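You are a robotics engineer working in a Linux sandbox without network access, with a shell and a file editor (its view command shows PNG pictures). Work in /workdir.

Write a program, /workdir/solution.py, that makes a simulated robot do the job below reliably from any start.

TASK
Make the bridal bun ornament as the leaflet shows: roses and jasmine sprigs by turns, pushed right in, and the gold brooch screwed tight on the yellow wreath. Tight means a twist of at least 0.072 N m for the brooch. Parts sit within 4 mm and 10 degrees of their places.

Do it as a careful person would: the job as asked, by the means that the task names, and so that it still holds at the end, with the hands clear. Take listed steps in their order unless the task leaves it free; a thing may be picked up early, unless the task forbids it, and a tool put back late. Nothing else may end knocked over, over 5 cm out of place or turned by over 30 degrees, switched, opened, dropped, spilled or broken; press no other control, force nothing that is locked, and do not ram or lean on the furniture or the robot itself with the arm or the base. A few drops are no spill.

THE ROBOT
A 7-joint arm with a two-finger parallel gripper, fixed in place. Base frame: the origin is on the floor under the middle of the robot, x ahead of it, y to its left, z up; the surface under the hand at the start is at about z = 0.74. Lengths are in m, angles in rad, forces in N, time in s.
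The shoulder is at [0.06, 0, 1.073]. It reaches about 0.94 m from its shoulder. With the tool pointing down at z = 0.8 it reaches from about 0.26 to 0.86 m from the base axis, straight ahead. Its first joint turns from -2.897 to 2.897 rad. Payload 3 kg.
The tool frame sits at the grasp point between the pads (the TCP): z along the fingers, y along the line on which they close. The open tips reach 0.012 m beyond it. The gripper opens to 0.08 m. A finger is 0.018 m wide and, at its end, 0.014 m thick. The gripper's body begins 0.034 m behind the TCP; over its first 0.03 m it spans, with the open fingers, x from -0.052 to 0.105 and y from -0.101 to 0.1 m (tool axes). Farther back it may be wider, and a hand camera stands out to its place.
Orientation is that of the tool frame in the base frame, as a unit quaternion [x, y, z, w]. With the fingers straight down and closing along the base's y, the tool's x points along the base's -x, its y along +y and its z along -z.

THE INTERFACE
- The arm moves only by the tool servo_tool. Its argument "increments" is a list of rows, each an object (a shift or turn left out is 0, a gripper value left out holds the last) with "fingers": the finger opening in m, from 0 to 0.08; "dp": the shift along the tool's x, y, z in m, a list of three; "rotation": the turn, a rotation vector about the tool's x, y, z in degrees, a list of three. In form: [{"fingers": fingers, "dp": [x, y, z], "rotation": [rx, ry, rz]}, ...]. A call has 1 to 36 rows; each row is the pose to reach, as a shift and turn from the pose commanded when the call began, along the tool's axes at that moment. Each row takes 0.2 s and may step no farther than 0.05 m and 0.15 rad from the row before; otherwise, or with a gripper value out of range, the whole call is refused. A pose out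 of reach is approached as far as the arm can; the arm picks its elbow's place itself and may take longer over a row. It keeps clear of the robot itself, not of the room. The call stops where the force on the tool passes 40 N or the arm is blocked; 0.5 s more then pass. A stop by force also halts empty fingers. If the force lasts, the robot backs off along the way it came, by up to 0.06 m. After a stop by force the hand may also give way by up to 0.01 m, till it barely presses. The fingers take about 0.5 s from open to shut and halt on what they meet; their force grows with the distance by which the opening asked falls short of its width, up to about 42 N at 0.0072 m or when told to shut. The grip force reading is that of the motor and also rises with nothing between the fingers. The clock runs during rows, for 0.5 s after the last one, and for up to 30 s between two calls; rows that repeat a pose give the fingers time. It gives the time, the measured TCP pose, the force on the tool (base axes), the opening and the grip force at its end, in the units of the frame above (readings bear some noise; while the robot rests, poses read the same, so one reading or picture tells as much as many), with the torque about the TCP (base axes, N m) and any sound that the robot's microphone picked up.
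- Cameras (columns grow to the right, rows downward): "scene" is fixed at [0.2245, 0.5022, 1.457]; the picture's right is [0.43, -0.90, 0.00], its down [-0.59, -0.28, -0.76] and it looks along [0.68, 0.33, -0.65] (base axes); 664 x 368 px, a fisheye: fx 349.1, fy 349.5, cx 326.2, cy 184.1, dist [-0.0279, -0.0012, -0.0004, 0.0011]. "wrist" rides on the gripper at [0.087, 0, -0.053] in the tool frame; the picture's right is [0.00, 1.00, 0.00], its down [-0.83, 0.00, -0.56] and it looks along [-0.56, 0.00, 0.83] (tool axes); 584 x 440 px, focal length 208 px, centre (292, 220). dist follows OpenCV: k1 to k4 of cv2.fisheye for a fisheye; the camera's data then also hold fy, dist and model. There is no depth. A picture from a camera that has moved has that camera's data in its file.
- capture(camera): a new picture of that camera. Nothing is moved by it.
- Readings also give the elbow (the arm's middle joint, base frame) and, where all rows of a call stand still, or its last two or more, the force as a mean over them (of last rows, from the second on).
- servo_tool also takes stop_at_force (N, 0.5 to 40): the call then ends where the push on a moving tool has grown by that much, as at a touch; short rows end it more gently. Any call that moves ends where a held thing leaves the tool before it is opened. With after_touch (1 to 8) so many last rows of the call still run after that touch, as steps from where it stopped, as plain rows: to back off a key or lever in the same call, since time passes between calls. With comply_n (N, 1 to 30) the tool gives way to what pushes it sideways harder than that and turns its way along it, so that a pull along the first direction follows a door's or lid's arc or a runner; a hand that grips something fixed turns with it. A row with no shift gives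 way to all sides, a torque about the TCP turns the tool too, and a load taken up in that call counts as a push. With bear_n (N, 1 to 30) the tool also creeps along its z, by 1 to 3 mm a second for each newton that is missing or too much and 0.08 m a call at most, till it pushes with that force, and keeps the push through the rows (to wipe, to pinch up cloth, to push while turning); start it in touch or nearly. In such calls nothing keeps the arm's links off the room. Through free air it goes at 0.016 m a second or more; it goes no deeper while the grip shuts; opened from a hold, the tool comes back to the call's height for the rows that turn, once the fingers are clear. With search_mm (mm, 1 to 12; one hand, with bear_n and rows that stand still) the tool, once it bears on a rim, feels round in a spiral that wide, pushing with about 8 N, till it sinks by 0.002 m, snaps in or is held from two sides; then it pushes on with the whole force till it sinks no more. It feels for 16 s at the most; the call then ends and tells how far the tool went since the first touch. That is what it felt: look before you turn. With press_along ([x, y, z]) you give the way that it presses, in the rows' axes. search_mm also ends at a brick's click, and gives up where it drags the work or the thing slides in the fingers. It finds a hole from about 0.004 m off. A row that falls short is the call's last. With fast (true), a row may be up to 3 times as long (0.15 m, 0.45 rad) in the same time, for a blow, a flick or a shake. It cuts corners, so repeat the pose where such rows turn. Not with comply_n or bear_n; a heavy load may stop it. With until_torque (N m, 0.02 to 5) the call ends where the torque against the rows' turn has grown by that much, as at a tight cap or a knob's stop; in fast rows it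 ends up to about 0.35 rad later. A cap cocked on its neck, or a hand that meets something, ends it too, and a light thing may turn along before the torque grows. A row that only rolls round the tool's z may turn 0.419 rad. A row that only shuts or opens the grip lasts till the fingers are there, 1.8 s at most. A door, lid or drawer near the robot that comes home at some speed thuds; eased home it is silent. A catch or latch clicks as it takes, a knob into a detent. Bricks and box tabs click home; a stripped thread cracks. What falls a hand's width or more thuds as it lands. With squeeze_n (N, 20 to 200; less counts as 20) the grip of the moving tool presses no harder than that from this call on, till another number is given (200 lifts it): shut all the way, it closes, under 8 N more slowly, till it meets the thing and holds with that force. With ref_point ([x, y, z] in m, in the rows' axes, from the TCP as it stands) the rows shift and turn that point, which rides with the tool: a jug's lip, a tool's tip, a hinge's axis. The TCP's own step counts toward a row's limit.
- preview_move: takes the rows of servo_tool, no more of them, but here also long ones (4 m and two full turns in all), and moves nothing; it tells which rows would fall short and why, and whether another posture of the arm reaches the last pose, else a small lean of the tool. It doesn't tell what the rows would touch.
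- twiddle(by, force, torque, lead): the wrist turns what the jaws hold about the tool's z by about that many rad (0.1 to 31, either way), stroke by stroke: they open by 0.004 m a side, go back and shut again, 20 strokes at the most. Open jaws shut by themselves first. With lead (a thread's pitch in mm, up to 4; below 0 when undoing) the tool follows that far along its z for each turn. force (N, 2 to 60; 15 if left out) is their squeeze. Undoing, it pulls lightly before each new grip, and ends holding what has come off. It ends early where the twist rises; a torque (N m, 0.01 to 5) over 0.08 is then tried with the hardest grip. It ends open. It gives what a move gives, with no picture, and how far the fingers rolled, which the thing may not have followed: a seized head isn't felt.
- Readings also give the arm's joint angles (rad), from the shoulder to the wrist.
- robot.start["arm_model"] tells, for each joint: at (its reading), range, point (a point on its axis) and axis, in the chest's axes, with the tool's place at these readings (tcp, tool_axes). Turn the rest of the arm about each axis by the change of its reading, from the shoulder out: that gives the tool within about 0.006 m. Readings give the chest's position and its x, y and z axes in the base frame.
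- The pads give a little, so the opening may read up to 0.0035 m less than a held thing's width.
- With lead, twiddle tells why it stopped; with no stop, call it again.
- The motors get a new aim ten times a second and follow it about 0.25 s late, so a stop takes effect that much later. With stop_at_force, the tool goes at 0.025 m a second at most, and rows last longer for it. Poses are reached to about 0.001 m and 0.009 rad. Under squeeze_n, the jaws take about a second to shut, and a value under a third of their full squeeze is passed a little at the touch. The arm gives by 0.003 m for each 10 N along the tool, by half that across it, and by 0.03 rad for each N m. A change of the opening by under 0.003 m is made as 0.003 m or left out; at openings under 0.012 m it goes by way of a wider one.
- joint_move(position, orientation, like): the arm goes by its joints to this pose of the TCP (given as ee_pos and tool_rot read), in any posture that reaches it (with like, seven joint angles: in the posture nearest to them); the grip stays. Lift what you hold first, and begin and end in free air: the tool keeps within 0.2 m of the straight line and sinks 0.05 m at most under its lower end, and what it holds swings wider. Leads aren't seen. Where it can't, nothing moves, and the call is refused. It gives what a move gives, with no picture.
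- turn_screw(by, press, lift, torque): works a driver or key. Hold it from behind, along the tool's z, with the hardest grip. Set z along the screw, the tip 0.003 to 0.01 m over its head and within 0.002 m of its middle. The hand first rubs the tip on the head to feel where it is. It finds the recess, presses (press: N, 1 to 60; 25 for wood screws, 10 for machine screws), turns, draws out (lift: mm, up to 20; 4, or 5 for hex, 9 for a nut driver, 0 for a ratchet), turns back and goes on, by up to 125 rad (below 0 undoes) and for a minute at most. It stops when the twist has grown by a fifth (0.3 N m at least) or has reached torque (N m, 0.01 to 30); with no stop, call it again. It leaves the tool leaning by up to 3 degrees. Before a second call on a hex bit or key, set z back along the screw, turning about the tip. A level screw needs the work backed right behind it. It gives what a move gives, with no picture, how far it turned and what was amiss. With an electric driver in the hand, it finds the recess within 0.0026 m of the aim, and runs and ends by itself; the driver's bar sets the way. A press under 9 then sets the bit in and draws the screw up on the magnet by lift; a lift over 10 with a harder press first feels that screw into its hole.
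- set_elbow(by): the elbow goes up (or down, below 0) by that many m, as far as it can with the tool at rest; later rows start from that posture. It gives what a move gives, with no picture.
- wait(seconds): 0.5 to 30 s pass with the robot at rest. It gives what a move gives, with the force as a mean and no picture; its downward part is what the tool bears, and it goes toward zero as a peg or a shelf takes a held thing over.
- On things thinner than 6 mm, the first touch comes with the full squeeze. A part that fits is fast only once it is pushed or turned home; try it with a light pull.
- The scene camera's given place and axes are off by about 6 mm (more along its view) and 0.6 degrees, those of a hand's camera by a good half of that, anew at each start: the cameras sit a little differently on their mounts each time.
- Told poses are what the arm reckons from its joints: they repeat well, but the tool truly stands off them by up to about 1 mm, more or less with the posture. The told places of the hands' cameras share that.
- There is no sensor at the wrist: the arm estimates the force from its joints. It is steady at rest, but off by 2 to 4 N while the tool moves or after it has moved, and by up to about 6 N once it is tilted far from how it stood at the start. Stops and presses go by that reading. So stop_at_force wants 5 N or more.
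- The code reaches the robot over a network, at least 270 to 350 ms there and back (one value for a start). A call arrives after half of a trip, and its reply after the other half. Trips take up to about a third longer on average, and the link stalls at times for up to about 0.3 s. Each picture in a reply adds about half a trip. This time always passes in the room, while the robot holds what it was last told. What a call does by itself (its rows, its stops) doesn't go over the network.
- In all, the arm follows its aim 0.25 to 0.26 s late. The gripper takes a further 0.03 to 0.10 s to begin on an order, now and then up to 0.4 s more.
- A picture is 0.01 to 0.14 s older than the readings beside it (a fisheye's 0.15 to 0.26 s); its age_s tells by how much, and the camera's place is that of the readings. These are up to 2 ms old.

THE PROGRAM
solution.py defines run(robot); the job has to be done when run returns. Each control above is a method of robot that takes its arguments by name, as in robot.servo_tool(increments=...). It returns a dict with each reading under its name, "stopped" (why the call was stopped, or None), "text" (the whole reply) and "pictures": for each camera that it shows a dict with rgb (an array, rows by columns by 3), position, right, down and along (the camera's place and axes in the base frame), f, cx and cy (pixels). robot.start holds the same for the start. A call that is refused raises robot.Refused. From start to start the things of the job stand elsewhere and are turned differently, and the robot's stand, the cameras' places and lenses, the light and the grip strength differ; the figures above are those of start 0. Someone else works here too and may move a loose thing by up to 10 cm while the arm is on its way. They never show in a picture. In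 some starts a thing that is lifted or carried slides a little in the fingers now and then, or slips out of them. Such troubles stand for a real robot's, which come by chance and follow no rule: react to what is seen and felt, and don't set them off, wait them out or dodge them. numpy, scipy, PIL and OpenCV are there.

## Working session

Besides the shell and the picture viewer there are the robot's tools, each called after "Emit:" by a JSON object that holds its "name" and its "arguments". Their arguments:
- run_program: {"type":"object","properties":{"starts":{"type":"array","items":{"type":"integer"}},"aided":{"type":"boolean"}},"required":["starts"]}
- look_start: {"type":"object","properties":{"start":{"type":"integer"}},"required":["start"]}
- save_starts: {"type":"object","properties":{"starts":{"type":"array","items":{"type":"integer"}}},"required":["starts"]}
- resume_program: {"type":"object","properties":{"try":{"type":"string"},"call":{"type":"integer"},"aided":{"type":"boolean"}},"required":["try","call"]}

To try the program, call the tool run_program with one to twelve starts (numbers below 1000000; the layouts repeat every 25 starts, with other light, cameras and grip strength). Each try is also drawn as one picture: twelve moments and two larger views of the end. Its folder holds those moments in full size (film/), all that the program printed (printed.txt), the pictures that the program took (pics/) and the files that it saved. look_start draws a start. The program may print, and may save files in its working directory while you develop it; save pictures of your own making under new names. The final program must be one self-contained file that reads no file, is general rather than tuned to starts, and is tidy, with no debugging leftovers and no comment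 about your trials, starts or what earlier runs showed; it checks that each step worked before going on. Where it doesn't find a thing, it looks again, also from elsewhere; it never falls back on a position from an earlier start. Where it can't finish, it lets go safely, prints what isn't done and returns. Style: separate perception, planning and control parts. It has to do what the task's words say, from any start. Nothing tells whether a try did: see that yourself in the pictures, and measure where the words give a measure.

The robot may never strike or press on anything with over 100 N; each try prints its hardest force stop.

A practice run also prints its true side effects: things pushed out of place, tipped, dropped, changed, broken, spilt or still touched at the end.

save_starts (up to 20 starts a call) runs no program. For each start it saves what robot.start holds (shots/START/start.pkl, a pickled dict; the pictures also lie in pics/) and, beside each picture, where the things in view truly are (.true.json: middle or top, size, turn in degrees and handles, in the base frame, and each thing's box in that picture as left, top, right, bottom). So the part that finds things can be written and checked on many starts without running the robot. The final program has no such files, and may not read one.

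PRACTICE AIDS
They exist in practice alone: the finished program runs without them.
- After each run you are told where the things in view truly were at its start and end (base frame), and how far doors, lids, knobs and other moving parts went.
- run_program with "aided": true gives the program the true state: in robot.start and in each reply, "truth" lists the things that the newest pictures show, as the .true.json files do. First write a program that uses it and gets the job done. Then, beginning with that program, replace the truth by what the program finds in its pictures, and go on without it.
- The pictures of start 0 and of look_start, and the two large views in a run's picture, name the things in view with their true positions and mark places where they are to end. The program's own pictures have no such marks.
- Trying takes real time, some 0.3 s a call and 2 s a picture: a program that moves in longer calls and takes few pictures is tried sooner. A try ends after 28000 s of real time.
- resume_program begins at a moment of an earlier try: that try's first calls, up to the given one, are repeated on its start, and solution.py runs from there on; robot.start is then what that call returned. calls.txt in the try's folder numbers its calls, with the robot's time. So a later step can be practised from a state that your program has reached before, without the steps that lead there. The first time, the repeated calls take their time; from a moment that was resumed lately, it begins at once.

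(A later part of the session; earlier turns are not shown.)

```bash
cd /workdir && ls -la . src dev runs && cat src/00_head.py src/03_const.py src/05_geom.py src/06_hand.py
```

```text
.:
total 40
drwxr-xr-x  8 agent agent 4096 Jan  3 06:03 .
drwxr-xr-x 22 root  root  4096 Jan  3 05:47 ..
-rw-r--r--  1 agent agent 1200 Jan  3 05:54 an.py
drwxr-xr-x  2 agent agent 4096 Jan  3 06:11 dev
drwxr-xr-x  2 agent agent 4096 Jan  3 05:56 pics
drwxr-xr-x 15 agent agent 4096 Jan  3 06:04 runs
drwxr-xr-x 30 agent agent 4096 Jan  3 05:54 shots
-rw-r--r--  1 agent agent   42 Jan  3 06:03 solution.py
drwxr-xr-x  2 agent agent 4096 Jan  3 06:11 src
drwxr-xr-x  3 agent agent 4096 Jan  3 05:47 start0

dev:
total 40
drwxr-xr-x 2 agent agent 4096 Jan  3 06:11 .
drwxr-xr-x 8 agent agent 4096 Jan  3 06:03 ..
-rw-r--r-- 1 agent agent 2678 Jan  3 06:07 ba.py
-rw-r--r-- 1 agent agent 1940 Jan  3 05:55 base.py
-rw-r--r-- 1 agent agent 1446 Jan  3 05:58 cam.py
-rw-r--r-- 1 agent agent  829 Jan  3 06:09 lib.py
-rw-r--r-- 1 agent agent  420 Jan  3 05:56 mont.py
-rw-r--r-- 1 agent agent 1293 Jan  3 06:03 surv.py
-rw-r--r-- 1 agent agent 1679 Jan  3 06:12 t1.py
-rw-r--r-- 1 agent agent  502 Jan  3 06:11 t2.py

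runs:
total 60
drwxr-xr-x 15 agent agent 4096 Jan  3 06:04 .
drwxr-xr-x  8 agent agent 4096 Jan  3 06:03 ..
drwxr-xr-x  3 agent agent 4096 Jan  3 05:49 002_start1
drwxr-xr-x  4 agent agent 4096 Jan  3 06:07 004_start0
drwxr-xr-x  4 agent agent 4096 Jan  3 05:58 005_start5
drwxr-xr-x  4 agent agent 4096 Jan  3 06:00 006_start9
drwxr-xr-x  4 agent agent 4096 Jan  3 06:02 007_start11
drwxr-xr-x  4 agent agent 4096 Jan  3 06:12 008_start0
drwxr-xr-x  4 agent agent 4096 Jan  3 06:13 008_start1
drwxr-xr-x  4 agent agent 4096 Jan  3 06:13 008_start2
drwxr-xr-x  4 agent agent 4096 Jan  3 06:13 008_start3
drwxr-xr-x  4 agent agent 4096 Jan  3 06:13 008_start4
drwxr-xr-x  4 agent agent 4096 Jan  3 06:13 008_start5
drwxr-xr-x  4 agent agent 4096 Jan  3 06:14 008_start6
drwxr-xr-x  4 agent agent 4096 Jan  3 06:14 008_start7

src:
total 64
drwxr-xr-x 2 agent agent  4096 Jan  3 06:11 .
drwxr-xr-x 8 agent agent  4096 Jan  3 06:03 ..
-rw-r--r-- 1 agent agent   524 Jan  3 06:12 00_head.py
-rw-r--r-- 1 agent agent  1689 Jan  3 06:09 03_const.py
-rw-r--r-- 1 agent agent  2337 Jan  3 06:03 05_geom.py
-rw-r--r-- 1 agent agent  1043 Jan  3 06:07 06_hand.py
-rw-r--r-- 1 agent agent 11216 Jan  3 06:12 10_view.py
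-rw-r--r-- 1 agent agent 17331 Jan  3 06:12 12_scene.py
-rw-r--r-- 1 agent agent  4354 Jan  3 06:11 20_arm.py
"""Makes the bridal bun ornament: five roses and five jasmine sprigs by turns in the
bun's eyelets, then the wreath on the post, then the brooch screwed down on it.

The file has four parts: geometry, perception (wrist camera only), planning and control.
"""
from dataclasses import dataclass, field, replace
from functools import cached_property

import cv2
import numpy as np
from scipy import ndimage
from scipy.optimize import least_squares
from scipy.spatial import KDTree
from scipy.spatial.transform import Rotation

# =============================================================================
# The parts' measures (m). The board frame lies in the middle of the board's top face,
# x along the board and y away from the robot. A pin's places count along its axis from
# the middle of the head, towards the bloom.
# =============================================================================

TABLE_Z = 0.74
BOARD_HALF = np.array([0.32, 0.115])
BOARD_THICK = 0.012

HOLDERS = np.array([(side * x, y, 0.026) for side in (-1, 1) for x, y in
                    ((0.135, -0.075), (0.135, 0.0), (0.135, 0.075), (0.2, -0.04), (0.2, 0.04))])
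HOLDER_RADIUS, HOLDER_BORE = 0.009, 0.0024

BUN_ON_BOARD = np.array([0.0, 0.01, 0.0])
EYELET_RING, EYELET_HEIGHT, EYELET_RIM = 0.0448, 0.0567, 0.00575
EYELET_LEAN = np.radians(25.0)
PLATE_HEIGHT, PLATE_RADIUS, POST_HEIGHT = 0.063, 0.011, 0.082

LEAFLET_WIDTH, LEAFLET_LENGTH, LEAFLET_LEAN = 0.42, 0.282, np.radians(20.0)

HEAD_RADIUS, HEAD_TOP, CALYX_FOOT, PIN_TIP = 0.0135, 0.01, -0.018, -0.042

# The convex pieces of each kind of pin: their tint and outline as (place, radius).
STALK = (("green", ((PIN_TIP, 0.0005), (-0.04, 0.0013), (-0.037, 0.002), (CALYX_FOOT, 0.002))),
         ("green", ((CALYX_FOOT, 0.005), (-0.013, 0.0056))),
         ("green", ((-0.013, 0.0056), (-0.009, 0.0072))))
OUTLINES = {
    "rose": STALK + (("red", ((-0.009, 0.007), (-0.0065, 0.01), (-0.003, 0.0122),
                              (0.005, 0.0135), (0.008, 0.0103), (HEAD_TOP, 0.0068))),),
    "jasmine": STALK + (("white", ((-0.0055, 0.0078), (-0.0038, 0.0108), (0.0005, 0.013),
                                   (0.003, 0.0118), (0.0085, 0.0066), (0.0102, 0.0015))),),
}


# =============================================================================
# Geometry
# =============================================================================

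UP = np.array([0.0, 0.0, 1.0])
TOOL_DOWN = np.diag([-1.0, 1.0, -1.0])


def norm(v):
    return np.linalg.norm(v, axis=-1)


def unit(v):
    v = np.asarray(v, float)
    return v / np.maximum(norm(v), 1e-12)[..., None]


def turn(rotvec):
    return Rotation.from_rotvec(rotvec).as_matrix()


def rotvec_of(matrix):
    return Rotation.from_matrix(matrix).as_rotvec()


def angle_between(a, b):
    return np.arccos(np.clip(np.sum(unit(a) * unit(b), axis=-1), -1.0, 1.0))


def wrap(angle):
    return (angle + np.pi) % (2 * np.pi) - np.pi


def heading(angle):
    angle = np.asarray(angle, float)
    return np.stack([np.cos(angle), np.sin(angle), np.zeros_like(angle)], axis=-1)


def across(axis):
    """Two unit vectors square to an axis, the first of them level."""
    side = np.cross(UP, axis)
    side = unit(side) if norm(side) > 1e-6 else np.array([1.0, 0.0, 0.0])
    return side, np.cross(axis, side)


def frame(rotation, position):
    rotation, position = np.asarray(rotation, float), np.asarray(position, float)
    pose = np.zeros(np.broadcast_shapes(rotation.shape[:-2], position.shape[:-1]) + (4, 4))
    pose[..., :3, :3], pose[..., :3, 3], pose[..., 3, 3] = rotation, position, 1.0
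    return pose


def shifted(pose, shift):
    return frame(pose[..., :3, :3], pose[..., :3, 3] + shift)


def carry(pose, points):
    """Points given in a frame, expressed outside it."""
    return np.asarray(points, float) @ pose[:3, :3].T + pose[:3, 3]


def local(pose, points):
    """Points given outside a frame, expressed in it."""
    return (np.asarray(points, float) - pose[:3, 3]) @ pose[:3, :3]


def tool_rotation(yaw, lean=(0.0, 0.0, 0.0)):
    """The tool with its camera facing along `yaw` and its fingers swung towards the level
    vector `lean` by that vector's length."""
    return turn(np.cross(lean, UP)) @ turn(np.multiply.outer(yaw, UP)) @ TOOL_DOWN


def yaw_and_lean(rotation):
    fingers = rotation[..., :, 2]
    lean = unit(fingers * [1.0, 1.0, 0.0]) * angle_between(fingers, -UP)[..., None]
    upright = turn(-np.cross(lean, UP)) @ rotation @ TOOL_DOWN
    return np.arctan2(upright[..., 1, 0], upright[..., 0, 0]), lean


SIGHT_BOXES = 7


def hand_boxes(opening):
    """The hand as boxes in the tool frame (low corners, high corners): the two finger
    tips, the rest of the fingers, the body, what is mounted on it, and the flange."""
    gap = opening / 2
    finger = [((-0.009, gap, -0.006), (0.009, gap + 0.015, 0.0124)),
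              ((-0.01, gap + 0.003, -0.013), (0.01, gap + 0.021, -0.005)),
              ((-0.0105, gap + 0.003, -0.034), (0.0105, gap + 0.0265, -0.013))]
    boxes = []
    for low, high in finger:
        boxes += [(low, high), ((low[0], -high[1], low[2]), (high[0], -low[1], high[2]))]
    boxes += [((-0.02, -0.103, -0.108), (0.02, 0.102, -0.034)),
              ((-0.03, -0.09, -0.11), (0.03, 0.09, -0.06)),
              ((-0.052, -0.017, -0.082), (-0.02, 0.017, -0.044)),
              ((0.071, -0.017, -0.085), (0.109, 0.017, -0.047)),
              ((0.02, -0.008, -0.1), (0.08, 0.008, -0.066)),
              ((-0.045, -0.093, -0.156), (0.045, 0.1, -0.108))]
    boxes = np.array(boxes)
    return boxes[:, 0], boxes[:, 1]
```

```bash
cd /workdir && cat src/10_view.py
```

```text
# =============================================================================
# Perception
# =============================================================================

class Camera:
    """What is learnt of the wrist camera in a run and shared by all its views: how far it
    truly sits off its told place, and how it renders the table and the board."""

    def __init__(self):
        self.correction = np.eye(4)
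        self.wood = np.array([190.0, 140.0, 80.0])
        self.blue = np.array([15.0, 105.0, 200.0])

    def learn_colours(self, view, board):
        grid = np.stack(np.meshgrid(np.linspace(-1, 1, 40), np.linspace(-1, 1, 20), [0.0]), -1)
        grid = grid.reshape(-1, 3)
        rim = grid[np.abs(grid).max(1) == 1] * [*(BOARD_HALF + 0.04), 0] - BOARD_THICK * UP
        self.wood = np.median(view.sample(carry(board, rim)), 0)
        self.blue = np.median(view.sample(carry(board, grid * [*BOARD_HALF, 0])), 0)

    def tints(self, rgb):
        """How green, red, white, yellow and wooden each pixel is, from 0 to 1."""
        level = np.median(rgb[is_blue(rgb), 2]) / self.blue[2] if is_blue(rgb).sum() > 5000 else 1.0
        rgb = rgb / np.clip(level, 0.6, 1.5)
        off_plane = np.cross(self.blue, self.wood)
        off_plane /= off_plane[1]
        unmix = np.linalg.pinv(np.array([self.wood, self.blue]))
        wood, blue = np.moveaxis(rgb @ unmix, -1, 0)
        rgb = rgb * 140.0 / self.wood[1]
        excess = rgb @ off_plane
        r, g, b = np.moveaxis(rgb, -1, 0)
        grey = np.minimum(wood, blue / 0.5)
        tints = {"green": excess / (0.2 * g + 16) * ramp(g / (r + 1), 0.85, 1.0),
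                 "red": ramp((r - 1.9 * g + 25) / (r + g + 20), 0.1, 0.55) * ramp(
                     (r + 25) / (b + 5), 1.2, 1.8),
                 "white": ramp(grey, 0.12, 0.45) * ramp(blue / (wood + 0.02), 0.14, 0.3),
                 "yellow": ramp(excess, 8, 25) * ramp(r / (g + 1), 0.95, 1.1),
                 "wood": ramp(wood, 0.1, 0.2) * ramp(-np.abs(blue) / (np.abs(wood) + 0.02), -0.2, -0.12)
                 * ramp(-np.abs(excess), -18, -12)}
        return {name: np.clip(tint, 0, 1).astype(np.float32) for name, tint in tints.items()}


def ramp(value, low, high):
    return np.clip((value - low) / (high - low), 0.0, 1.0)


class View:
    """A picture of the wrist camera with the means to measure in it."""

    def __init__(self, picture, camera, tool, opening):
        self.rgb = np.asarray(picture["rgb"], np.float32)
        axes = np.column_stack([picture["right"], picture["down"], picture["along"]])
        self.told = frame(Rotation.from_matrix(axes).as_matrix(), picture["position"])
        self.focal = float(picture["f"])
        self.middle = np.array([picture["cx"], picture["cy"]]) - 0.5
        self.camera, self.tool, self.opening = camera, tool, opening
        self.backdrop = None

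    @property
    def pose(self):
        return self.told @ self.camera.correction

    @cached_property
    def tints(self):
        return self.camera.tints(self.rgb)

    @property
    def eye(self):
        return self.pose[:3, 3]

    def project(self, points):
        inner = local(self.pose, points)
        return self.middle + self.focal * inner[..., :2] / np.maximum(inner[..., 2:], 1e-3)

    def rays(self, pixels):
        flat = (np.asarray(pixels, float) - self.middle) / self.focal
        return unit(np.concatenate([flat, np.ones_like(flat[..., :1])], -1)) @ self.pose[:3, :3].T

    def on_level(self, pixels, height):
        """Where the pixels' rays meet a level plane."""
        rays, eye = self.rays(pixels), self.eye
        return eye + rays * (height - eye[2]) / np.minimum(rays[..., 2:], -1e-3)

    def at_pixels(self, pixels, image=None):
        image = self.rgb if image is None else image
        where = [pixels[..., 1], pixels[..., 0]]
        if image.ndim == 2:
            return ndimage.map_coordinates(image, where, order=1, mode="nearest")
        return np.stack([self.at_pixels(pixels, image[..., k]) for k in range(image.shape[2])], -1)

    def sample(self, points, image=None):
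        return self.at_pixels(self.project(points), image)

    def shows(self, points):
        """Which points fall in the picture and are not behind the hand."""
        pixels = self.project(points)
        inside = np.all((pixels > 3) & (pixels < np.array(self.rgb.shape[1::-1]) - 4), axis=-1)
        eye = local(self.tool, self.eye)
        return inside & ~hand_hides(eye, local(self.tool, points), self.opening)


def hand_hides(eye, points, opening):
    """Which points (tool frame) the fingers or the gripper's body hide from the camera."""
    low, high = hand_boxes(opening)
    way = (points - eye)[..., None, :]
    way = np.where(np.abs(way) < 1e-9, 1e-9, way)
    first = (low[:SIGHT_BOXES] - 0.001 - eye) / way
    second = (high[:SIGHT_BOXES] + 0.001 - eye) / way
    enter, leave = np.minimum(first, second).max(-1), np.maximum(first, second).min(-1)
    return np.any((enter < leave) & (enter < 1.0) & (leave > 0.0), axis=-1)


def is_blue(rgb):
    red, green, blue = np.moveaxis(rgb, -1, 0)
    return (blue > 1.9 * red + 8) & (blue > 1.15 * green) & (green > red)


def find_board(view):
    """The board's frame and whether all of it shows; (None, False) if none of it does."""
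    mask = cv2.morphologyEx(is_blue(view.rgb).astype(np.uint8), cv2.MORPH_OPEN, np.ones((3, 3)))
    count, labels, stats, _ = cv2.connectedComponentsWithStats(mask)
    top = TABLE_Z + BOARD_THICK
    for label in sorted(range(1, count), key=lambda k: -stats[k, cv2.CC_STAT_AREA])[:3]:
        points = view.on_level(np.argwhere(labels == label)[:, ::-1], top)
        corners = cv2.boxPoints(cv2.minAreaRect(np.float32(points[:, :2] * 1000))) / 1000
        long_side, short_side = sorted(np.diff(corners[:3], axis=0), key=lambda s: -norm(s))
        size, middle = norm(np.array([long_side, short_side])), corners.mean(0)
        if len(points) < 400 or norm(middle) > 1.2 or np.any(size > 2 * BOARD_HALF + 0.2):
            continue
        yaw = np.arctan2(long_side[1], long_side[0])
        if heading(yaw + np.pi / 2)[:2] @ middle < 0:
            yaw += np.pi
        whole = np.all(np.abs(size - 2 * BOARD_HALF) < 0.03)
        return frame(turn(yaw * UP), [*middle, top]), bool(whole)
    return None, False


def find_circle(view, centre, normal, radius, reach, contrast):
    """The middle of a round edge near `centre`, in the circle's plane, or None.
    `contrast` weighs the colours so that the inside is brighter than the outside."""
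    first, second = across(normal)
    angles = np.linspace(0, 2 * np.pi, 32, endpoint=False)
    spokes = np.column_stack([np.cos(angles), np.sin(angles)])
    plane = np.array([first, second])
    if not view.shows(centre + radius * spokes @ plane).all():
        return None
    if angle_between(view.eye - centre, normal) > np.radians(58):
        return None
    step = 0.00025
    half = int((radius + reach + 0.003) / step)
    grid = np.stack(np.meshgrid(*[np.arange(-half, half + 1) * step] * 2, indexing="ij"), -1)
    patch = ndimage.gaussian_filter(view.sample(centre + grid @ plane) @ np.array(contrast), 1.2)
    slope = np.stack(np.gradient(patch), -1)
    soft = slope / np.sqrt(norm(slope)[..., None] + 0.5)
    span = int(reach / step)
    votes = np.zeros((2 * span + 1, 2 * span + 1))
    for spoke in spokes:
        i, j = np.round(half - span + spoke * radius / step).astype(int)
        votes -= soft[i:i + 2 * span + 1, j:j + 2 * span + 1] @ spoke
    middle = (np.array(np.unravel_index(votes.argmax(), votes.shape)) - span) * step
    radii = radius + np.linspace(-0.0015, 0.0015, 31)
    design = np.column_stack([spokes, np.ones(len(spokes))])
    for _ in range(2):
        where = (middle + radii[None, :, None] * spokes[:, None]) / step + half
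        fall = -sum(spokes[:, k:k + 1] * ndimage.map_coordinates(
            slope[..., k], [where[..., 0], where[..., 1]], order=1) for k in (0, 1))
        peak = np.maximum(fall - 0.6 * fall.max(1, keepdims=True), 0) + 1e-9
        edges = peak @ radii / peak.sum(1)
        good = fall.max(1) > 0.6
        for limit in (0.0008, 0.0005, 0.0005):
            if good.sum() < 20:
                return None
            fit = np.linalg.lstsq(design[good], edges[good], rcond=None)[0]
            good = (fall.max(1) > 0.6) & (np.abs(design @ fit - edges) < limit)
        middle = middle + fit[:2]
    if abs(fit[2] - radius) > 0.0008:
        return None
    return centre + middle @ plane


def eyelets():
    """The eyelets' mouths and outward axes in the bun's frame."""
    outward = heading(np.arange(10) * np.pi / 5)
    return (outward * EYELET_RING + UP * EYELET_HEIGHT,
            outward * np.sin(EYELET_LEAN) + UP * np.cos(EYELET_LEAN))


def bun_marks(view, bun, reach, free=range(10)):
    """Sightings (view, point in the bun's frame, pixel) of the free eyelets."""
    marks = []
    mouths, axes = eyelets()
    for k in free:
        seen = find_circle(view, carry(bun, mouths[k]), bun[:3, :3] @ axes[k], EYELET_RIM,
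                           reach, (0.7, 0.3, 0.0))
        if seen is not None:
            marks.append((view, mouths[k], view.project(seen)))
    return marks


def holder_marks(view, board, reach):
    """Sightings (view, point in the board's frame, pixel) of the holders' bores."""
    marks = []
    for top in HOLDERS:
        if norm(carry(board, top) - view.eye) < 0.33:
            seen = find_circle(view, carry(board, top), UP, HOLDER_BORE, reach, (-0.6, -0.4, 0.0))
            if seen is not None:
                marks.append((view, top, view.project(seen)))
    return marks


def nudged(pose, change):
    """A level frame shifted along its own axes and turned about the vertical."""
    return pose @ frame(turn(change[3] * UP), change[:3])


def mark_errors(marks, pose):
    return np.ravel([view.project(carry(pose, point)) - pixel for view, point, pixel in marks])


def calibrate(camera, views, board):
    """Finds the camera's mounting error, and with it the frames of the board and the bun,
    from the holders and eyelets as seen from several sides. None if they don't agree."""
    change = np.zeros(14)
    bun = shifted(board, board[:3, :3] @ BUN_ON_BOARD)
    slack = np.array([0.01] * 3 + [0.015] * 3 + [0.05] * 8)

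    def apply(x):
        camera.correction = frame(turn(x[3:6]), x[:3])
        return nudged(board, x[6:10]), nudged(bun, x[10:])

    def errors(x):
        new_board, new_bun = apply(x)
        return np.concatenate([mark_errors(bores, new_board), mark_errors(mouths, new_bun),
                               x / slack])

    for reach, scale in ((0.012, 1.5), (0.003, 0.5)):
        new_board, new_bun = apply(change)
        bores = [mark for view in views for mark in holder_marks(view, new_board, reach)]
        mouths = [mark for view in views if norm(view.eye - bun[:3, 3]) < 0.32
                  for mark in bun_marks(view, new_bun, reach)]
        if len(bores) < 12 or len(mouths) < 20:
            return None
        change = least_squares(errors, change, loss="cauchy", f_scale=scale, x_scale=0.001).x
    return apply(change) if np.median(np.abs(errors(change))) < 0.5 else None
```

```bash
cd /workdir && cat src/12_scene.py src/20_arm.py
```

```text
@dataclass(eq=False)
class Part:
    """A loose part: the middle of what is gripped, and its axis towards its show side."""
    kind: str
    centre: np.ndarray
    axis: np.ndarray

    def at(self, place):
        return self.centre + np.multiply.outer(place, self.axis)

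    def moved(self, pose):
        return Part(self.kind, carry(pose, self.centre), pose[:3, :3] @ self.axis)


@dataclass
class Bench:
    """What stays put: the frames of the board and the bun, the table's left, right and front
    edges in the board's frame, the frame at the middle of the leaflet's foot, and the spots
    where other things lie."""
    board: np.ndarray
    bun: np.ndarray
    edges: tuple = (-0.45, 0.45, -0.2)
    leaflet: np.ndarray = None
    clutter: np.ndarray = field(default_factory=lambda: np.zeros((0, 3)))

    def floor_at(self, points):
        """The height of the board or the table under the points."""
        on_board = np.all(np.abs(local(self.board, points)[..., :2]) < BOARD_HALF, axis=-1)
        return self.board[2, 3] - BOARD_THICK * ~on_board

    def is_open(self, points, inset=-0.01):
        """Which points lie over the table, off the leaflet and off other things."""
        x, y, _ = np.moveaxis(local(self.board, points), -1, 0)
        free = (x > self.edges[0] + inset) & (x < self.edges[1] - inset) & (y > self.edges[2] + inset)
        along, behind, _ = np.moveaxis(local(self.leaflet, points), -1, 0)
        free &= (np.abs(along) > LEAFLET_WIDTH / 2) | (behind < 0.002)
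        if len(self.clutter):
            free &= KDTree(self.clutter[:, :2]).query(points[..., :2])[0] > 0.026
        return free


CELL = 0.0025


def table_grid(board, height):
    """A level grid of points over the board and the table round it, indexed by x and y."""
    x, y = np.arange(-0.65, 0.65, CELL), np.arange(-0.3, 0.34, CELL)
    return carry(board, np.stack(np.meshgrid(x, y, [height], indexing="ij"), -1)[:, :, 0])


def seen_from_above(view, grid):
    coarse = view.shows(grid[::2, ::2]) & (angle_between(view.eye - grid[::2, ::2], UP) < 1.0)
    return np.kron(coarse, np.ones((2, 2)))[:grid.shape[0], :grid.shape[1]]


def disc(radius):
    span = np.arange(-int(radius / CELL), int(radius / CELL) + 1) * CELL
    return (np.hypot(*np.meshgrid(span, span)) <= radius).astype(np.uint8)


def largest_patch(mask):
    labels, count = ndimage.label(mask)
    return labels == 1 + np.argmax(np.bincount(labels.ravel())[1:]) if count else mask


def find_leaflet(flat, paper):
    """The leaflet's frame from the near edge of the paper; `flat` is the grid of the mask
    `paper` in the board's frame, and so is the result. None if no such edge shows."""
    paper = cv2.morphologyEx(np.uint8(paper & (flat[..., 1] > BOARD_HALF[1] + 0.008)),
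                             cv2.MORPH_CLOSE, disc(0.005))
    paper = largest_patch(paper > 0)
    columns = np.flatnonzero(paper.any(1))
    edge = flat[columns, paper[columns].argmax(1)]
    if len(edge) * CELL < LEAFLET_WIDTH / 2:
        return None
    best = None
    for yaw in np.radians(np.arange(-30, 30.1, 0.5)):
        depth = edge @ heading(yaw + np.pi / 2)
        close = np.abs(depth[:, None] - depth) < 0.003
        on_line = close[close.sum(1).argmax()]
        if best is None or on_line.sum() > best.sum():
            best = on_line
    foot = edge[best]
    if len(foot) * CELL < LEAFLET_WIDTH / 2:
        return None
    slope, offset = np.polyfit(foot[:, 0], foot[:, 1], 1)
    half = LEAFLET_WIDTH / 2 / np.hypot(1, slope)
    covered = np.sum(np.abs(foot[:, 0] - flat[:, :1, 0]) < half + CELL, axis=1)
    x = flat[covered == covered.max(), 0, 0].mean()
    return frame(turn(np.arctan(slope) * UP), [x, offset + slope * x - CELL, -BOARD_THICK])


def assumed_leaflet(board):
    """Where to fear the leaflet while it hasn't been seen: right behind the board."""
    return board @ frame(np.eye(3), [0.0, BOARD_HALF[1] + 0.02, -BOARD_THICK])


def behind_leaflet(eye, points, leaflet, margin):
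    eye, points = local(leaflet, eye), local(leaflet, points)
    facing = np.array([0.0, np.cos(LEAFLET_LEAN), -np.sin(LEAFLET_LEAN)])
    depth, eye_depth = points @ facing + margin, eye @ facing + margin
    share = -eye_depth / np.maximum(depth - eye_depth, 1e-6)
    along = eye[0] + share * (points[..., 0] - eye[0])
    return (depth > 0) & (np.abs(along) < LEAFLET_WIDTH / 2 + 2 * margin)


def survey_bench(views, board, bun):
    """Maps the table's edges, the leaflet and whatever else lies on the table."""
    grid = table_grid(board, -BOARD_THICK)
    flat = local(board, grid)
    seen = np.array([seen_from_above(view, grid) for view in views])

    def shown(tint):
        shades = [view.sample(grid, view.tints[tint]) for view in views]
        return (seen * shades).sum(0) / np.maximum(seen.sum(0), 1)

    wood, paper = shown("wood"), shown("white")
    on_board = np.all(np.abs(flat[..., :2]) < BOARD_HALF + 0.02, axis=-1)
    table = largest_patch(cv2.morphologyEx(np.uint8((wood > 0.4) | on_board), cv2.MORPH_OPEN,
                                           disc(0.008)) > 0)
    xs = flat[table.sum(1) * CELL > 0.1, 0, 0]
    ys = flat[0, table.sum(0) * CELL > 0.4, 1]
    leaflet = find_leaflet(flat, (paper > 0.6) & (np.abs(flat[..., 0]) < BOARD_HALF[0] + 0.05))
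    bench = Bench(board, bun, (xs[0], xs[-1], ys[0]),
                  assumed_leaflet(board) if leaflet is None else board @ leaflet)
    seen = seen * [~behind_leaflet(view.eye, grid, bench.leaflet, 0.006) for view in views]
    foreign = (shown("wood") < 0.3) & seen.any(0) & ~on_board & bench.is_open(grid)
    labels, _ = ndimage.label(cv2.morphologyEx(np.uint8(foreign), cv2.MORPH_OPEN, disc(0.008)))
    large = (labels > 0) & (np.bincount(labels.ravel())[labels] * CELL ** 2 > 0.005)
    bench.clutter = grid[::8, ::8][large[::8, ::8]]
    return bench


def bun_balls(bun):
    """Balls (x, y, z, radius) that fill the bun, its base and its post."""
    def ring(count, spread, height, radius):
        centres = heading(np.arange(count) * 2 * np.pi / count) * spread + height * UP
        return np.column_stack([carry(bun, centres), np.full(count, radius)])
    return np.vstack([ring(20, 0.028, 0.028, 0.034), ring(1, 0.0, 0.014, 0.05),
                      ring(28, 0.06, 0.004, 0.009)]
                     + [ring(1, 0.0, POST_HEIGHT - drop, 0.003) for drop in (0.002, 0.007, 0.012)])


def holder_balls(board):
    """Balls that fill the holders."""
    sides = heading(np.arange(6) * np.pi / 3) * 0.006 - 0.003 * UP
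    one = np.vstack([np.column_stack([sides, np.full(6, 0.004)]),
                     [[0, 0, -0.01, 0.0095], [0, 0, -0.02, 0.0095]]])
    return np.vstack([one + [*top, 0.0] for top in carry(board, HOLDERS)])


def behind_balls(eye, points, balls):
    """Which points one of the balls hides from the eye."""
    ways = points - eye
    lengths = norm(ways)[..., None]
    offsets = balls[:, :3] - eye
    along = np.minimum((ways / lengths) @ offsets.T, lengths)
    reach = 2 * along * ((ways / lengths) @ offsets.T) - along ** 2
    return np.any((np.sum(offsets ** 2, 1) - reach < balls[:, 3] ** 2) & (along > 0), axis=-1)


def in_sight(view, points, bench):
    balls = np.vstack([bun_balls(bench.bun)[:21], holder_balls(bench.board)])
    middle = points.reshape(-1, 3).mean(0)
    spread = norm(points - middle).max()
    near = norm(np.cross(balls[:, :3] - view.eye, unit(middle - view.eye))) < spread + balls[:, 3]
    return view.shows(points) & ~behind_balls(view.eye, points, balls[near])


def plain_backdrop(view, bench):
    """The mask of pixels that look at bare table or board, where a part would stand out."""
    if view.backdrop is None:
        rows, columns = view.rgb.shape[:2]
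        pixels = np.stack(np.meshgrid(np.arange(0, columns, 2), np.arange(0, rows, 2)), -1) + 0.5
        ground = view.on_level(pixels, bench.board[2, 3] - BOARD_THICK)
        plain = (bench.is_open(ground, 0.003) & view.shows(ground)
                 & ~behind_leaflet(view.eye, ground, bench.leaflet, 0.002))
        view.backdrop = cv2.resize(np.float32(plain), (columns, rows))
    return view.backdrop


def ring_mean(image, inner, outer):
    kernel = np.float32(disc(outer))
    if inner > 0:
        hole = disc(inner)
        kernel -= np.pad(hole, (len(kernel) - len(hole)) // 2)
    return cv2.filter2D(image, -1, kernel / kernel.sum())


def peaks(views, bench, heights, pattern, least):
    """The spots over the table where the views agree on a round pattern, best first, as
    (score, point). The pattern is a list of (weight, tint, inner radius, outer radius)."""
    found = []
    for height in heights:
        grid = table_grid(bench.board, height)
        sums = {tint: np.zeros(grid.shape[:2]) for _, tint, _, _ in pattern}
        weights = np.zeros(grid.shape[:2])
        for view in views:
            pixels = view.project(grid)
            weight = (seen_from_above(view, grid) * unit(view.eye - grid)[..., 2] ** 4
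                      * view.at_pixels(pixels, plain_backdrop(view, bench)))
            weights += weight
            for tint, total in sums.items():
                total += weight * view.at_pixels(pixels, view.tints[tint])
        score = sum(gain * ring_mean(sums[tint], inner, outer)
                    / np.maximum(ring_mean(weights, inner, outer), 0.25)
                    for gain, tint, inner, outer in pattern)
        for i, j in np.argwhere((score == ndimage.maximum_filter(score, 7)) & (score > least)):
            found.append((score[i, j], grid[i, j]))
    kept = []
    for score, point in sorted(found, key=lambda peak: -peak[0]):
        if bench.is_open(point) and all(norm((point - other)[:2]) > 0.018 for _, other in kept):
            kept.append((score, point))
    return kept


def sphere_directions(count):
    k = np.arange(count) + 0.5
    height = 1 - 2 * k / count
    return heading(k * np.pi * (3 - 5 ** 0.5)) * np.sqrt(1 - height ** 2)[:, None] + np.outer(height, UP)


def stalk_support(views, bench, centre, axes):
    """How well the green in the views bears out a stalk that leaves `centre` against each axis."""
    places = np.array([-0.011, -0.013, -0.015, -0.017, -0.021, -0.025, -0.029, -0.033, -0.037])
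    points = centre + axes[:, None] * places[:, None]
    support, weights = np.zeros(len(axes)), 0.0
    for view in views:
        if view.shows(centre):
            weight = norm(view.eye - centre) ** -2
            clear = in_sight(view, points, bench) & ~behind_balls(
                view.eye, points, np.array([[*centre, 0.0105]]))
            green = np.minimum(1.6 * view.sample(points, view.tints["green"]), 1.0)
            support += weight * np.mean(clear * (green - 0.3), axis=1)
            weights += weight
    return support / max(weights, 1e-9)


def guess_pin(views, bench, kind, centre):
    """The pin whose head is at `centre`, with its stalk where the most green is."""
    axes = sphere_directions(900)
    tips = centre + PIN_TIP * axes
    rise = tips[:, 2] - bench.floor_at(tips)
    axes, rise = axes[rise > -0.008], rise[rise > -0.008]
    support = stalk_support(views, bench, centre, axes) + 0.05 * (rise < 0.004)
    return Part(kind, centre, axes[support.argmax()])


def outline_of(view, part):
    """Points on the part's outline as the view shows it: for each tint the points in
    space and the outward normals in the picture."""
    first, second = across(part.axis)
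    angles = np.linspace(0, 2 * np.pi, 36, endpoint=False)
    spokes = np.outer(np.cos(angles), first) + np.outer(np.sin(angles), second)
    pieces = []
    for tint, profile in OUTLINES[part.kind]:
        cloud = np.vstack([part.at(place) + radius * spokes for place, radius in profile])
        hull = cloud[cv2.convexHull(np.float32(view.project(cloud)), returnPoints=False).ravel()]
        corners = view.project(hull)
        sides = np.roll(corners, -1, 0) - corners
        normals = unit(sides[:, ::-1] * [1, -1])
        length = np.concatenate([[0.0], np.cumsum(norm(sides))])
        steps = np.arange(0.0, length[-1], 1.2)
        k = np.searchsorted(length, steps, side="right") - 1
        share = ((steps - length[k]) / norm(sides)[k])[:, None]
        pieces.append((tint, hull[k] + share * (np.roll(hull, -1, 0) - hull)[k], normals[k],
                       corners, normals))
    bloom_first = (view.eye - part.at(-0.009)) @ part.axis > 0
    outlines = []
    for index, (tint, points, normals, _, _) in enumerate(pieces):
        beyond = view.project(points) + normals
        keep = np.ones(len(points), bool)
        for other, (other_tint, _, _, corners, faces) in enumerate(pieces):
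            if other != index and (other_tint == tint or (other > index) == bloom_first):
                keep &= np.max(beyond @ faces.T - np.sum(corners * faces, 1), axis=1) > 0.5
        outlines.append((tint, points[keep], normals[keep]))
    return outlines


def edge_offsets(view, tint, pixels, normals, reach):
    """How far along each normal the tint truly ends (pixels), and how surely."""
    step, lag = 0.5, 3
    offsets = np.arange(-reach - lag * step, reach + (lag + 0.5) * step, step)
    where = pixels[:, None] + offsets[:, None] * normals[:, None]
    shade = view.at_pixels(where, view.tints[tint])
    change = norm(ndimage.gaussian_filter1d(view.at_pixels(where), 1.2, axis=1, order=1))
    fall = np.maximum(shade[:, :-2 * lag] - shade[:, 2 * lag:], 0)
    nearness = np.exp(-0.5 * (offsets[lag:-lag] / reach) ** 2)
    best = np.argmax(fall * np.sqrt(change[:, lag:-lag]) * nearness, axis=1)
    rows = np.arange(len(pixels))
    window = best[:, None] + np.arange(2 * lag + 1)
    ridge = change[rows[:, None], window]
    ridge = np.maximum(ridge - 0.7 * ridge.max(1, keepdims=True), 0) + 1e-9
    return np.sum(ridge * offsets[window], 1) / ridge.sum(1), ramp(fall[rows, best], 0.1, 0.4)


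def fit_pin(views, part, bench=None, reaches=(0.005, 0.004, 0.003, 0.002, 0.0015, 0.0015)):
    """Fits the pin's outline to the edges in the views. Gives the pin, and the share of the
    head's and of the stalk's outline that was found."""
    shares = (0.0, 0.0)
    for reach in reaches:
        swings = np.array(across(part.axis))
        rows, gaps, weights, hits = [], [], [], {True: [], False: []}
        for view in views:
            scale = view.focal / norm(view.eye - part.centre)
            for tint, points, normals in outline_of(view, part):
                if len(points):
                    clear = view.shows(points) if bench is None else in_sight(view, points, bench)
                    if bench is not None and tint == "white":
                        clear &= view.sample(points, plain_backdrop(view, bench)) > 0.9
                    points, normals = points[clear], normals[clear]
                if not len(points):
                    continue
                pixels = view.project(points)
                span = max(reach * scale, 2.0)
                gap, sure = edge_offsets(view, tint, pixels, normals, span)
                moves = [*np.eye(3), *(np.cross(s, points - part.centre) / 0.03 for s in swings)]
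                rows.append(np.column_stack([np.sum(
                    (view.project(points + 1e-4 * move) - pixels) * normals, 1) / 1e-4
                    for move in moves]))
                rough = 0.0002 if tint == "green" else 0.0006
                noise = 0.4 + rough * scale
                gaps.append(gap)
                weights.append(np.sqrt(sure / (1 + (gap / max(noise, 0.3 * span)) ** 2)) / noise)
                hits[tint == "green"].extend(sure * (np.abs(gap) < 0.6 + 2 * noise))
        if not rows:
            break
        weight = np.concatenate(weights)
        design = np.vstack([np.vstack(rows) * weight[:, None], np.eye(5) / 0.002])
        change = np.linalg.lstsq(design, np.append(np.concatenate(gaps) * weight, np.zeros(5)),
                                 rcond=None)[0]
        part = Part(part.kind, part.centre + change[:3], turn(change[3:] @ swings / 0.03) @ part.axis)
        shares = tuple(float(np.sum(hits[stalk])) / max(len(hits[stalk]), 1) for stalk in (False, True))
    return part, shares


def is_convincing(pin, shares):
    """Whether a fit has found a pin; an upright one hides its stalk."""
    head, stalk = shares
    return head > 0.7 and (stalk > 0.4 or (pin.axis[2] > 0.8 and head > 0.85))


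def find_pins(views, bench, kind, avoid=()):
    """The pins of a kind that the views show, best first; none near the spots to avoid."""
    tint = OUTLINES[kind][-1][0]
    pattern = [(1.0, tint, 0.0, 0.009), (-0.8, tint, 0.018, 0.023), (0.4, "green", 0.0, 0.007)]
    found = []
    for _, centre in peaks(views, bench, (0.0, 0.012, 0.028, 0.044), pattern, 0.45)[:14]:
        near = sorted((view for view in views if view.shows(centre)),
                      key=lambda view: norm(view.eye - centre))[:5]
        if len(near) > 1 and all(norm((centre - spot)[:2]) > room for spot, room in avoid):
            pin, shares = fit_pin(near, guess_pin(near, bench, kind, centre), bench)
            if is_convincing(pin, shares):
                found.append((sum(shares), pin))
    pins = []
    for _, pin in sorted(found, key=lambda entry: -entry[0]):
        if all(norm(pin.centre - other.centre) > 0.018 for other in pins):
            pins.append(pin)
    return pins


# =============================================================================
# Planning
# =============================================================================

class Arm:
    """The arm's kinematics, for many postures at once."""

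    def __init__(self, start):
        model = start["arm_model"]
        chest = frame(np.transpose(start["chest axes"]), start["chest position"])
        self.reading = np.array(model["at"])
        self.low, self.high = np.transpose(model["range"])
        self.points = carry(chest, model["point"])
        self.axes = unit(np.array(model["axis"]) @ chest[:3, :3].T)
        tool_axes = Rotation.from_matrix(np.transpose(model["tool_axes"])).as_matrix()
        self.tool = chest @ frame(tool_axes, model["tcp"])
        self.shoulder = self.points[0]

    def chain(self, joints):
        """The tool's poses, and a point on each joint's axis with that axis."""
        pose = np.tile(np.eye(4), (len(joints), 1, 1))
        points, axes = [], []
        for point, axis, angles in zip(self.points, self.axes, (joints - self.reading).T):
            points.append(pose[:, :3, :3] @ point + pose[:, :3, 3])
            axes.append(pose[:, :3, :3] @ axis)
            rotation = turn(np.outer(angles, axis))
            pose = pose @ frame(rotation, point - rotation @ point)
        return pose @ self.tool, np.stack(points, 1), np.stack(axes, 1)

    def solve(self, poses, joints, steps, mobility=np.ones(7)):
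        """Postures near the given ones that reach the poses, and by how far they miss."""
        for step in range(steps + 1):
            tool, points, axes = self.chain(joints)
            error = np.hstack([poses[:, :3, 3] - tool[:, :3, 3],
                               0.2 * rotvec_of(poses[:, :3, :3] @ tool[:, :3, :3].swapaxes(1, 2))])
            if step < steps:
                effect = np.concatenate([np.cross(axes, tool[:, None, :3, 3] - points), 0.2 * axes], 2)
                moving = effect * mobility[:, None]
                gram = effect.swapaxes(1, 2) @ moving + 2e-5 * np.eye(6)
                change = (moving @ np.linalg.solve(gram, error[..., None]))[..., 0]
                joints = joints + change / np.maximum(1.0, np.abs(change).max(1, keepdims=True) / 0.4)
        return joints, norm(error)

    def bearing(self, points):
        offset = points - self.shoulder
        return np.arctan2(offset[..., 1], offset[..., 0])

    def roll(self, poses):
        """The tool's yaw against the arm's bearing, within the last joint's range."""
        middle = -(self.low[6] + self.high[6]) / 2
        yaw, _ = yaw_and_lean(poses[..., :3, :3])
        return middle + wrap(yaw - self.bearing(poses[..., :3, 3]) - middle)

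    def postures(self, poses):
        """For each pose the elbow-up posture and its strain; infinite if out of easy reach."""
        seed = np.tile([0.0, 0.7, 0.0, 1.6, 0.0, 0.8, 0.0], (len(poses), 1))
        seed[:, 0] = self.bearing(poses[:, :3, 3] - 0.2 * poses[:, :3, 2])
        seed[:, 6] = -self.roll(poses)
        joints, miss = self.solve(poses, seed, 14, np.array([1, 1, 0.15, 1, 0.6, 1, 0.6]))
        room = np.minimum(joints - self.low, self.high - joints).min(1)
        strain = (2.0 * ramp(-joints[:, 3], -1.0, -0.6) + ramp(-room, -0.45, -0.15)
                  + ramp(-np.abs(joints[:, 5]), -0.35, -0.1) * (0.3 + np.abs(joints[:, 4]))
                  + 0.3 * np.abs(joints[:, 4]) + np.abs(joints[:, 2]))
        easy = ((miss < 0.001) & (room > 0.15) & (joints[:, 3] > 0.65)
                & (np.abs(joints[:, 4]) < 1.9) & (np.abs(joints[:, 2]) < 0.7))
        return joints, np.where(easy, strain, np.inf)

    def balls(self, joints):
        """The centres of balls that cover the wrist, the forearm and the elbow, and their radii."""
        tool, points, axes = self.chain(joints)
        tip, fingers = tool[:, :3, 3], tool[:, :3, 2]
        elbow, wrist, forearm, hinge = points[:, 3], points[:, 5], axes[:, 4], axes[:, 5]
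        centres = [tip - 0.17 * fingers, tip - 0.21 * fingers, tip - 0.25 * fingers, wrist,
                   wrist + 0.075 * hinge, wrist - 0.075 * hinge,
                   wrist - 0.1 * forearm, wrist - 0.2 * forearm, wrist - 0.3 * forearm, elbow]
        radii = [0.047, 0.047, 0.047, 0.055, 0.056, 0.056, 0.08, 0.08, 0.07, 0.09]
        return np.stack(centres, 1), np.array(radii)
```

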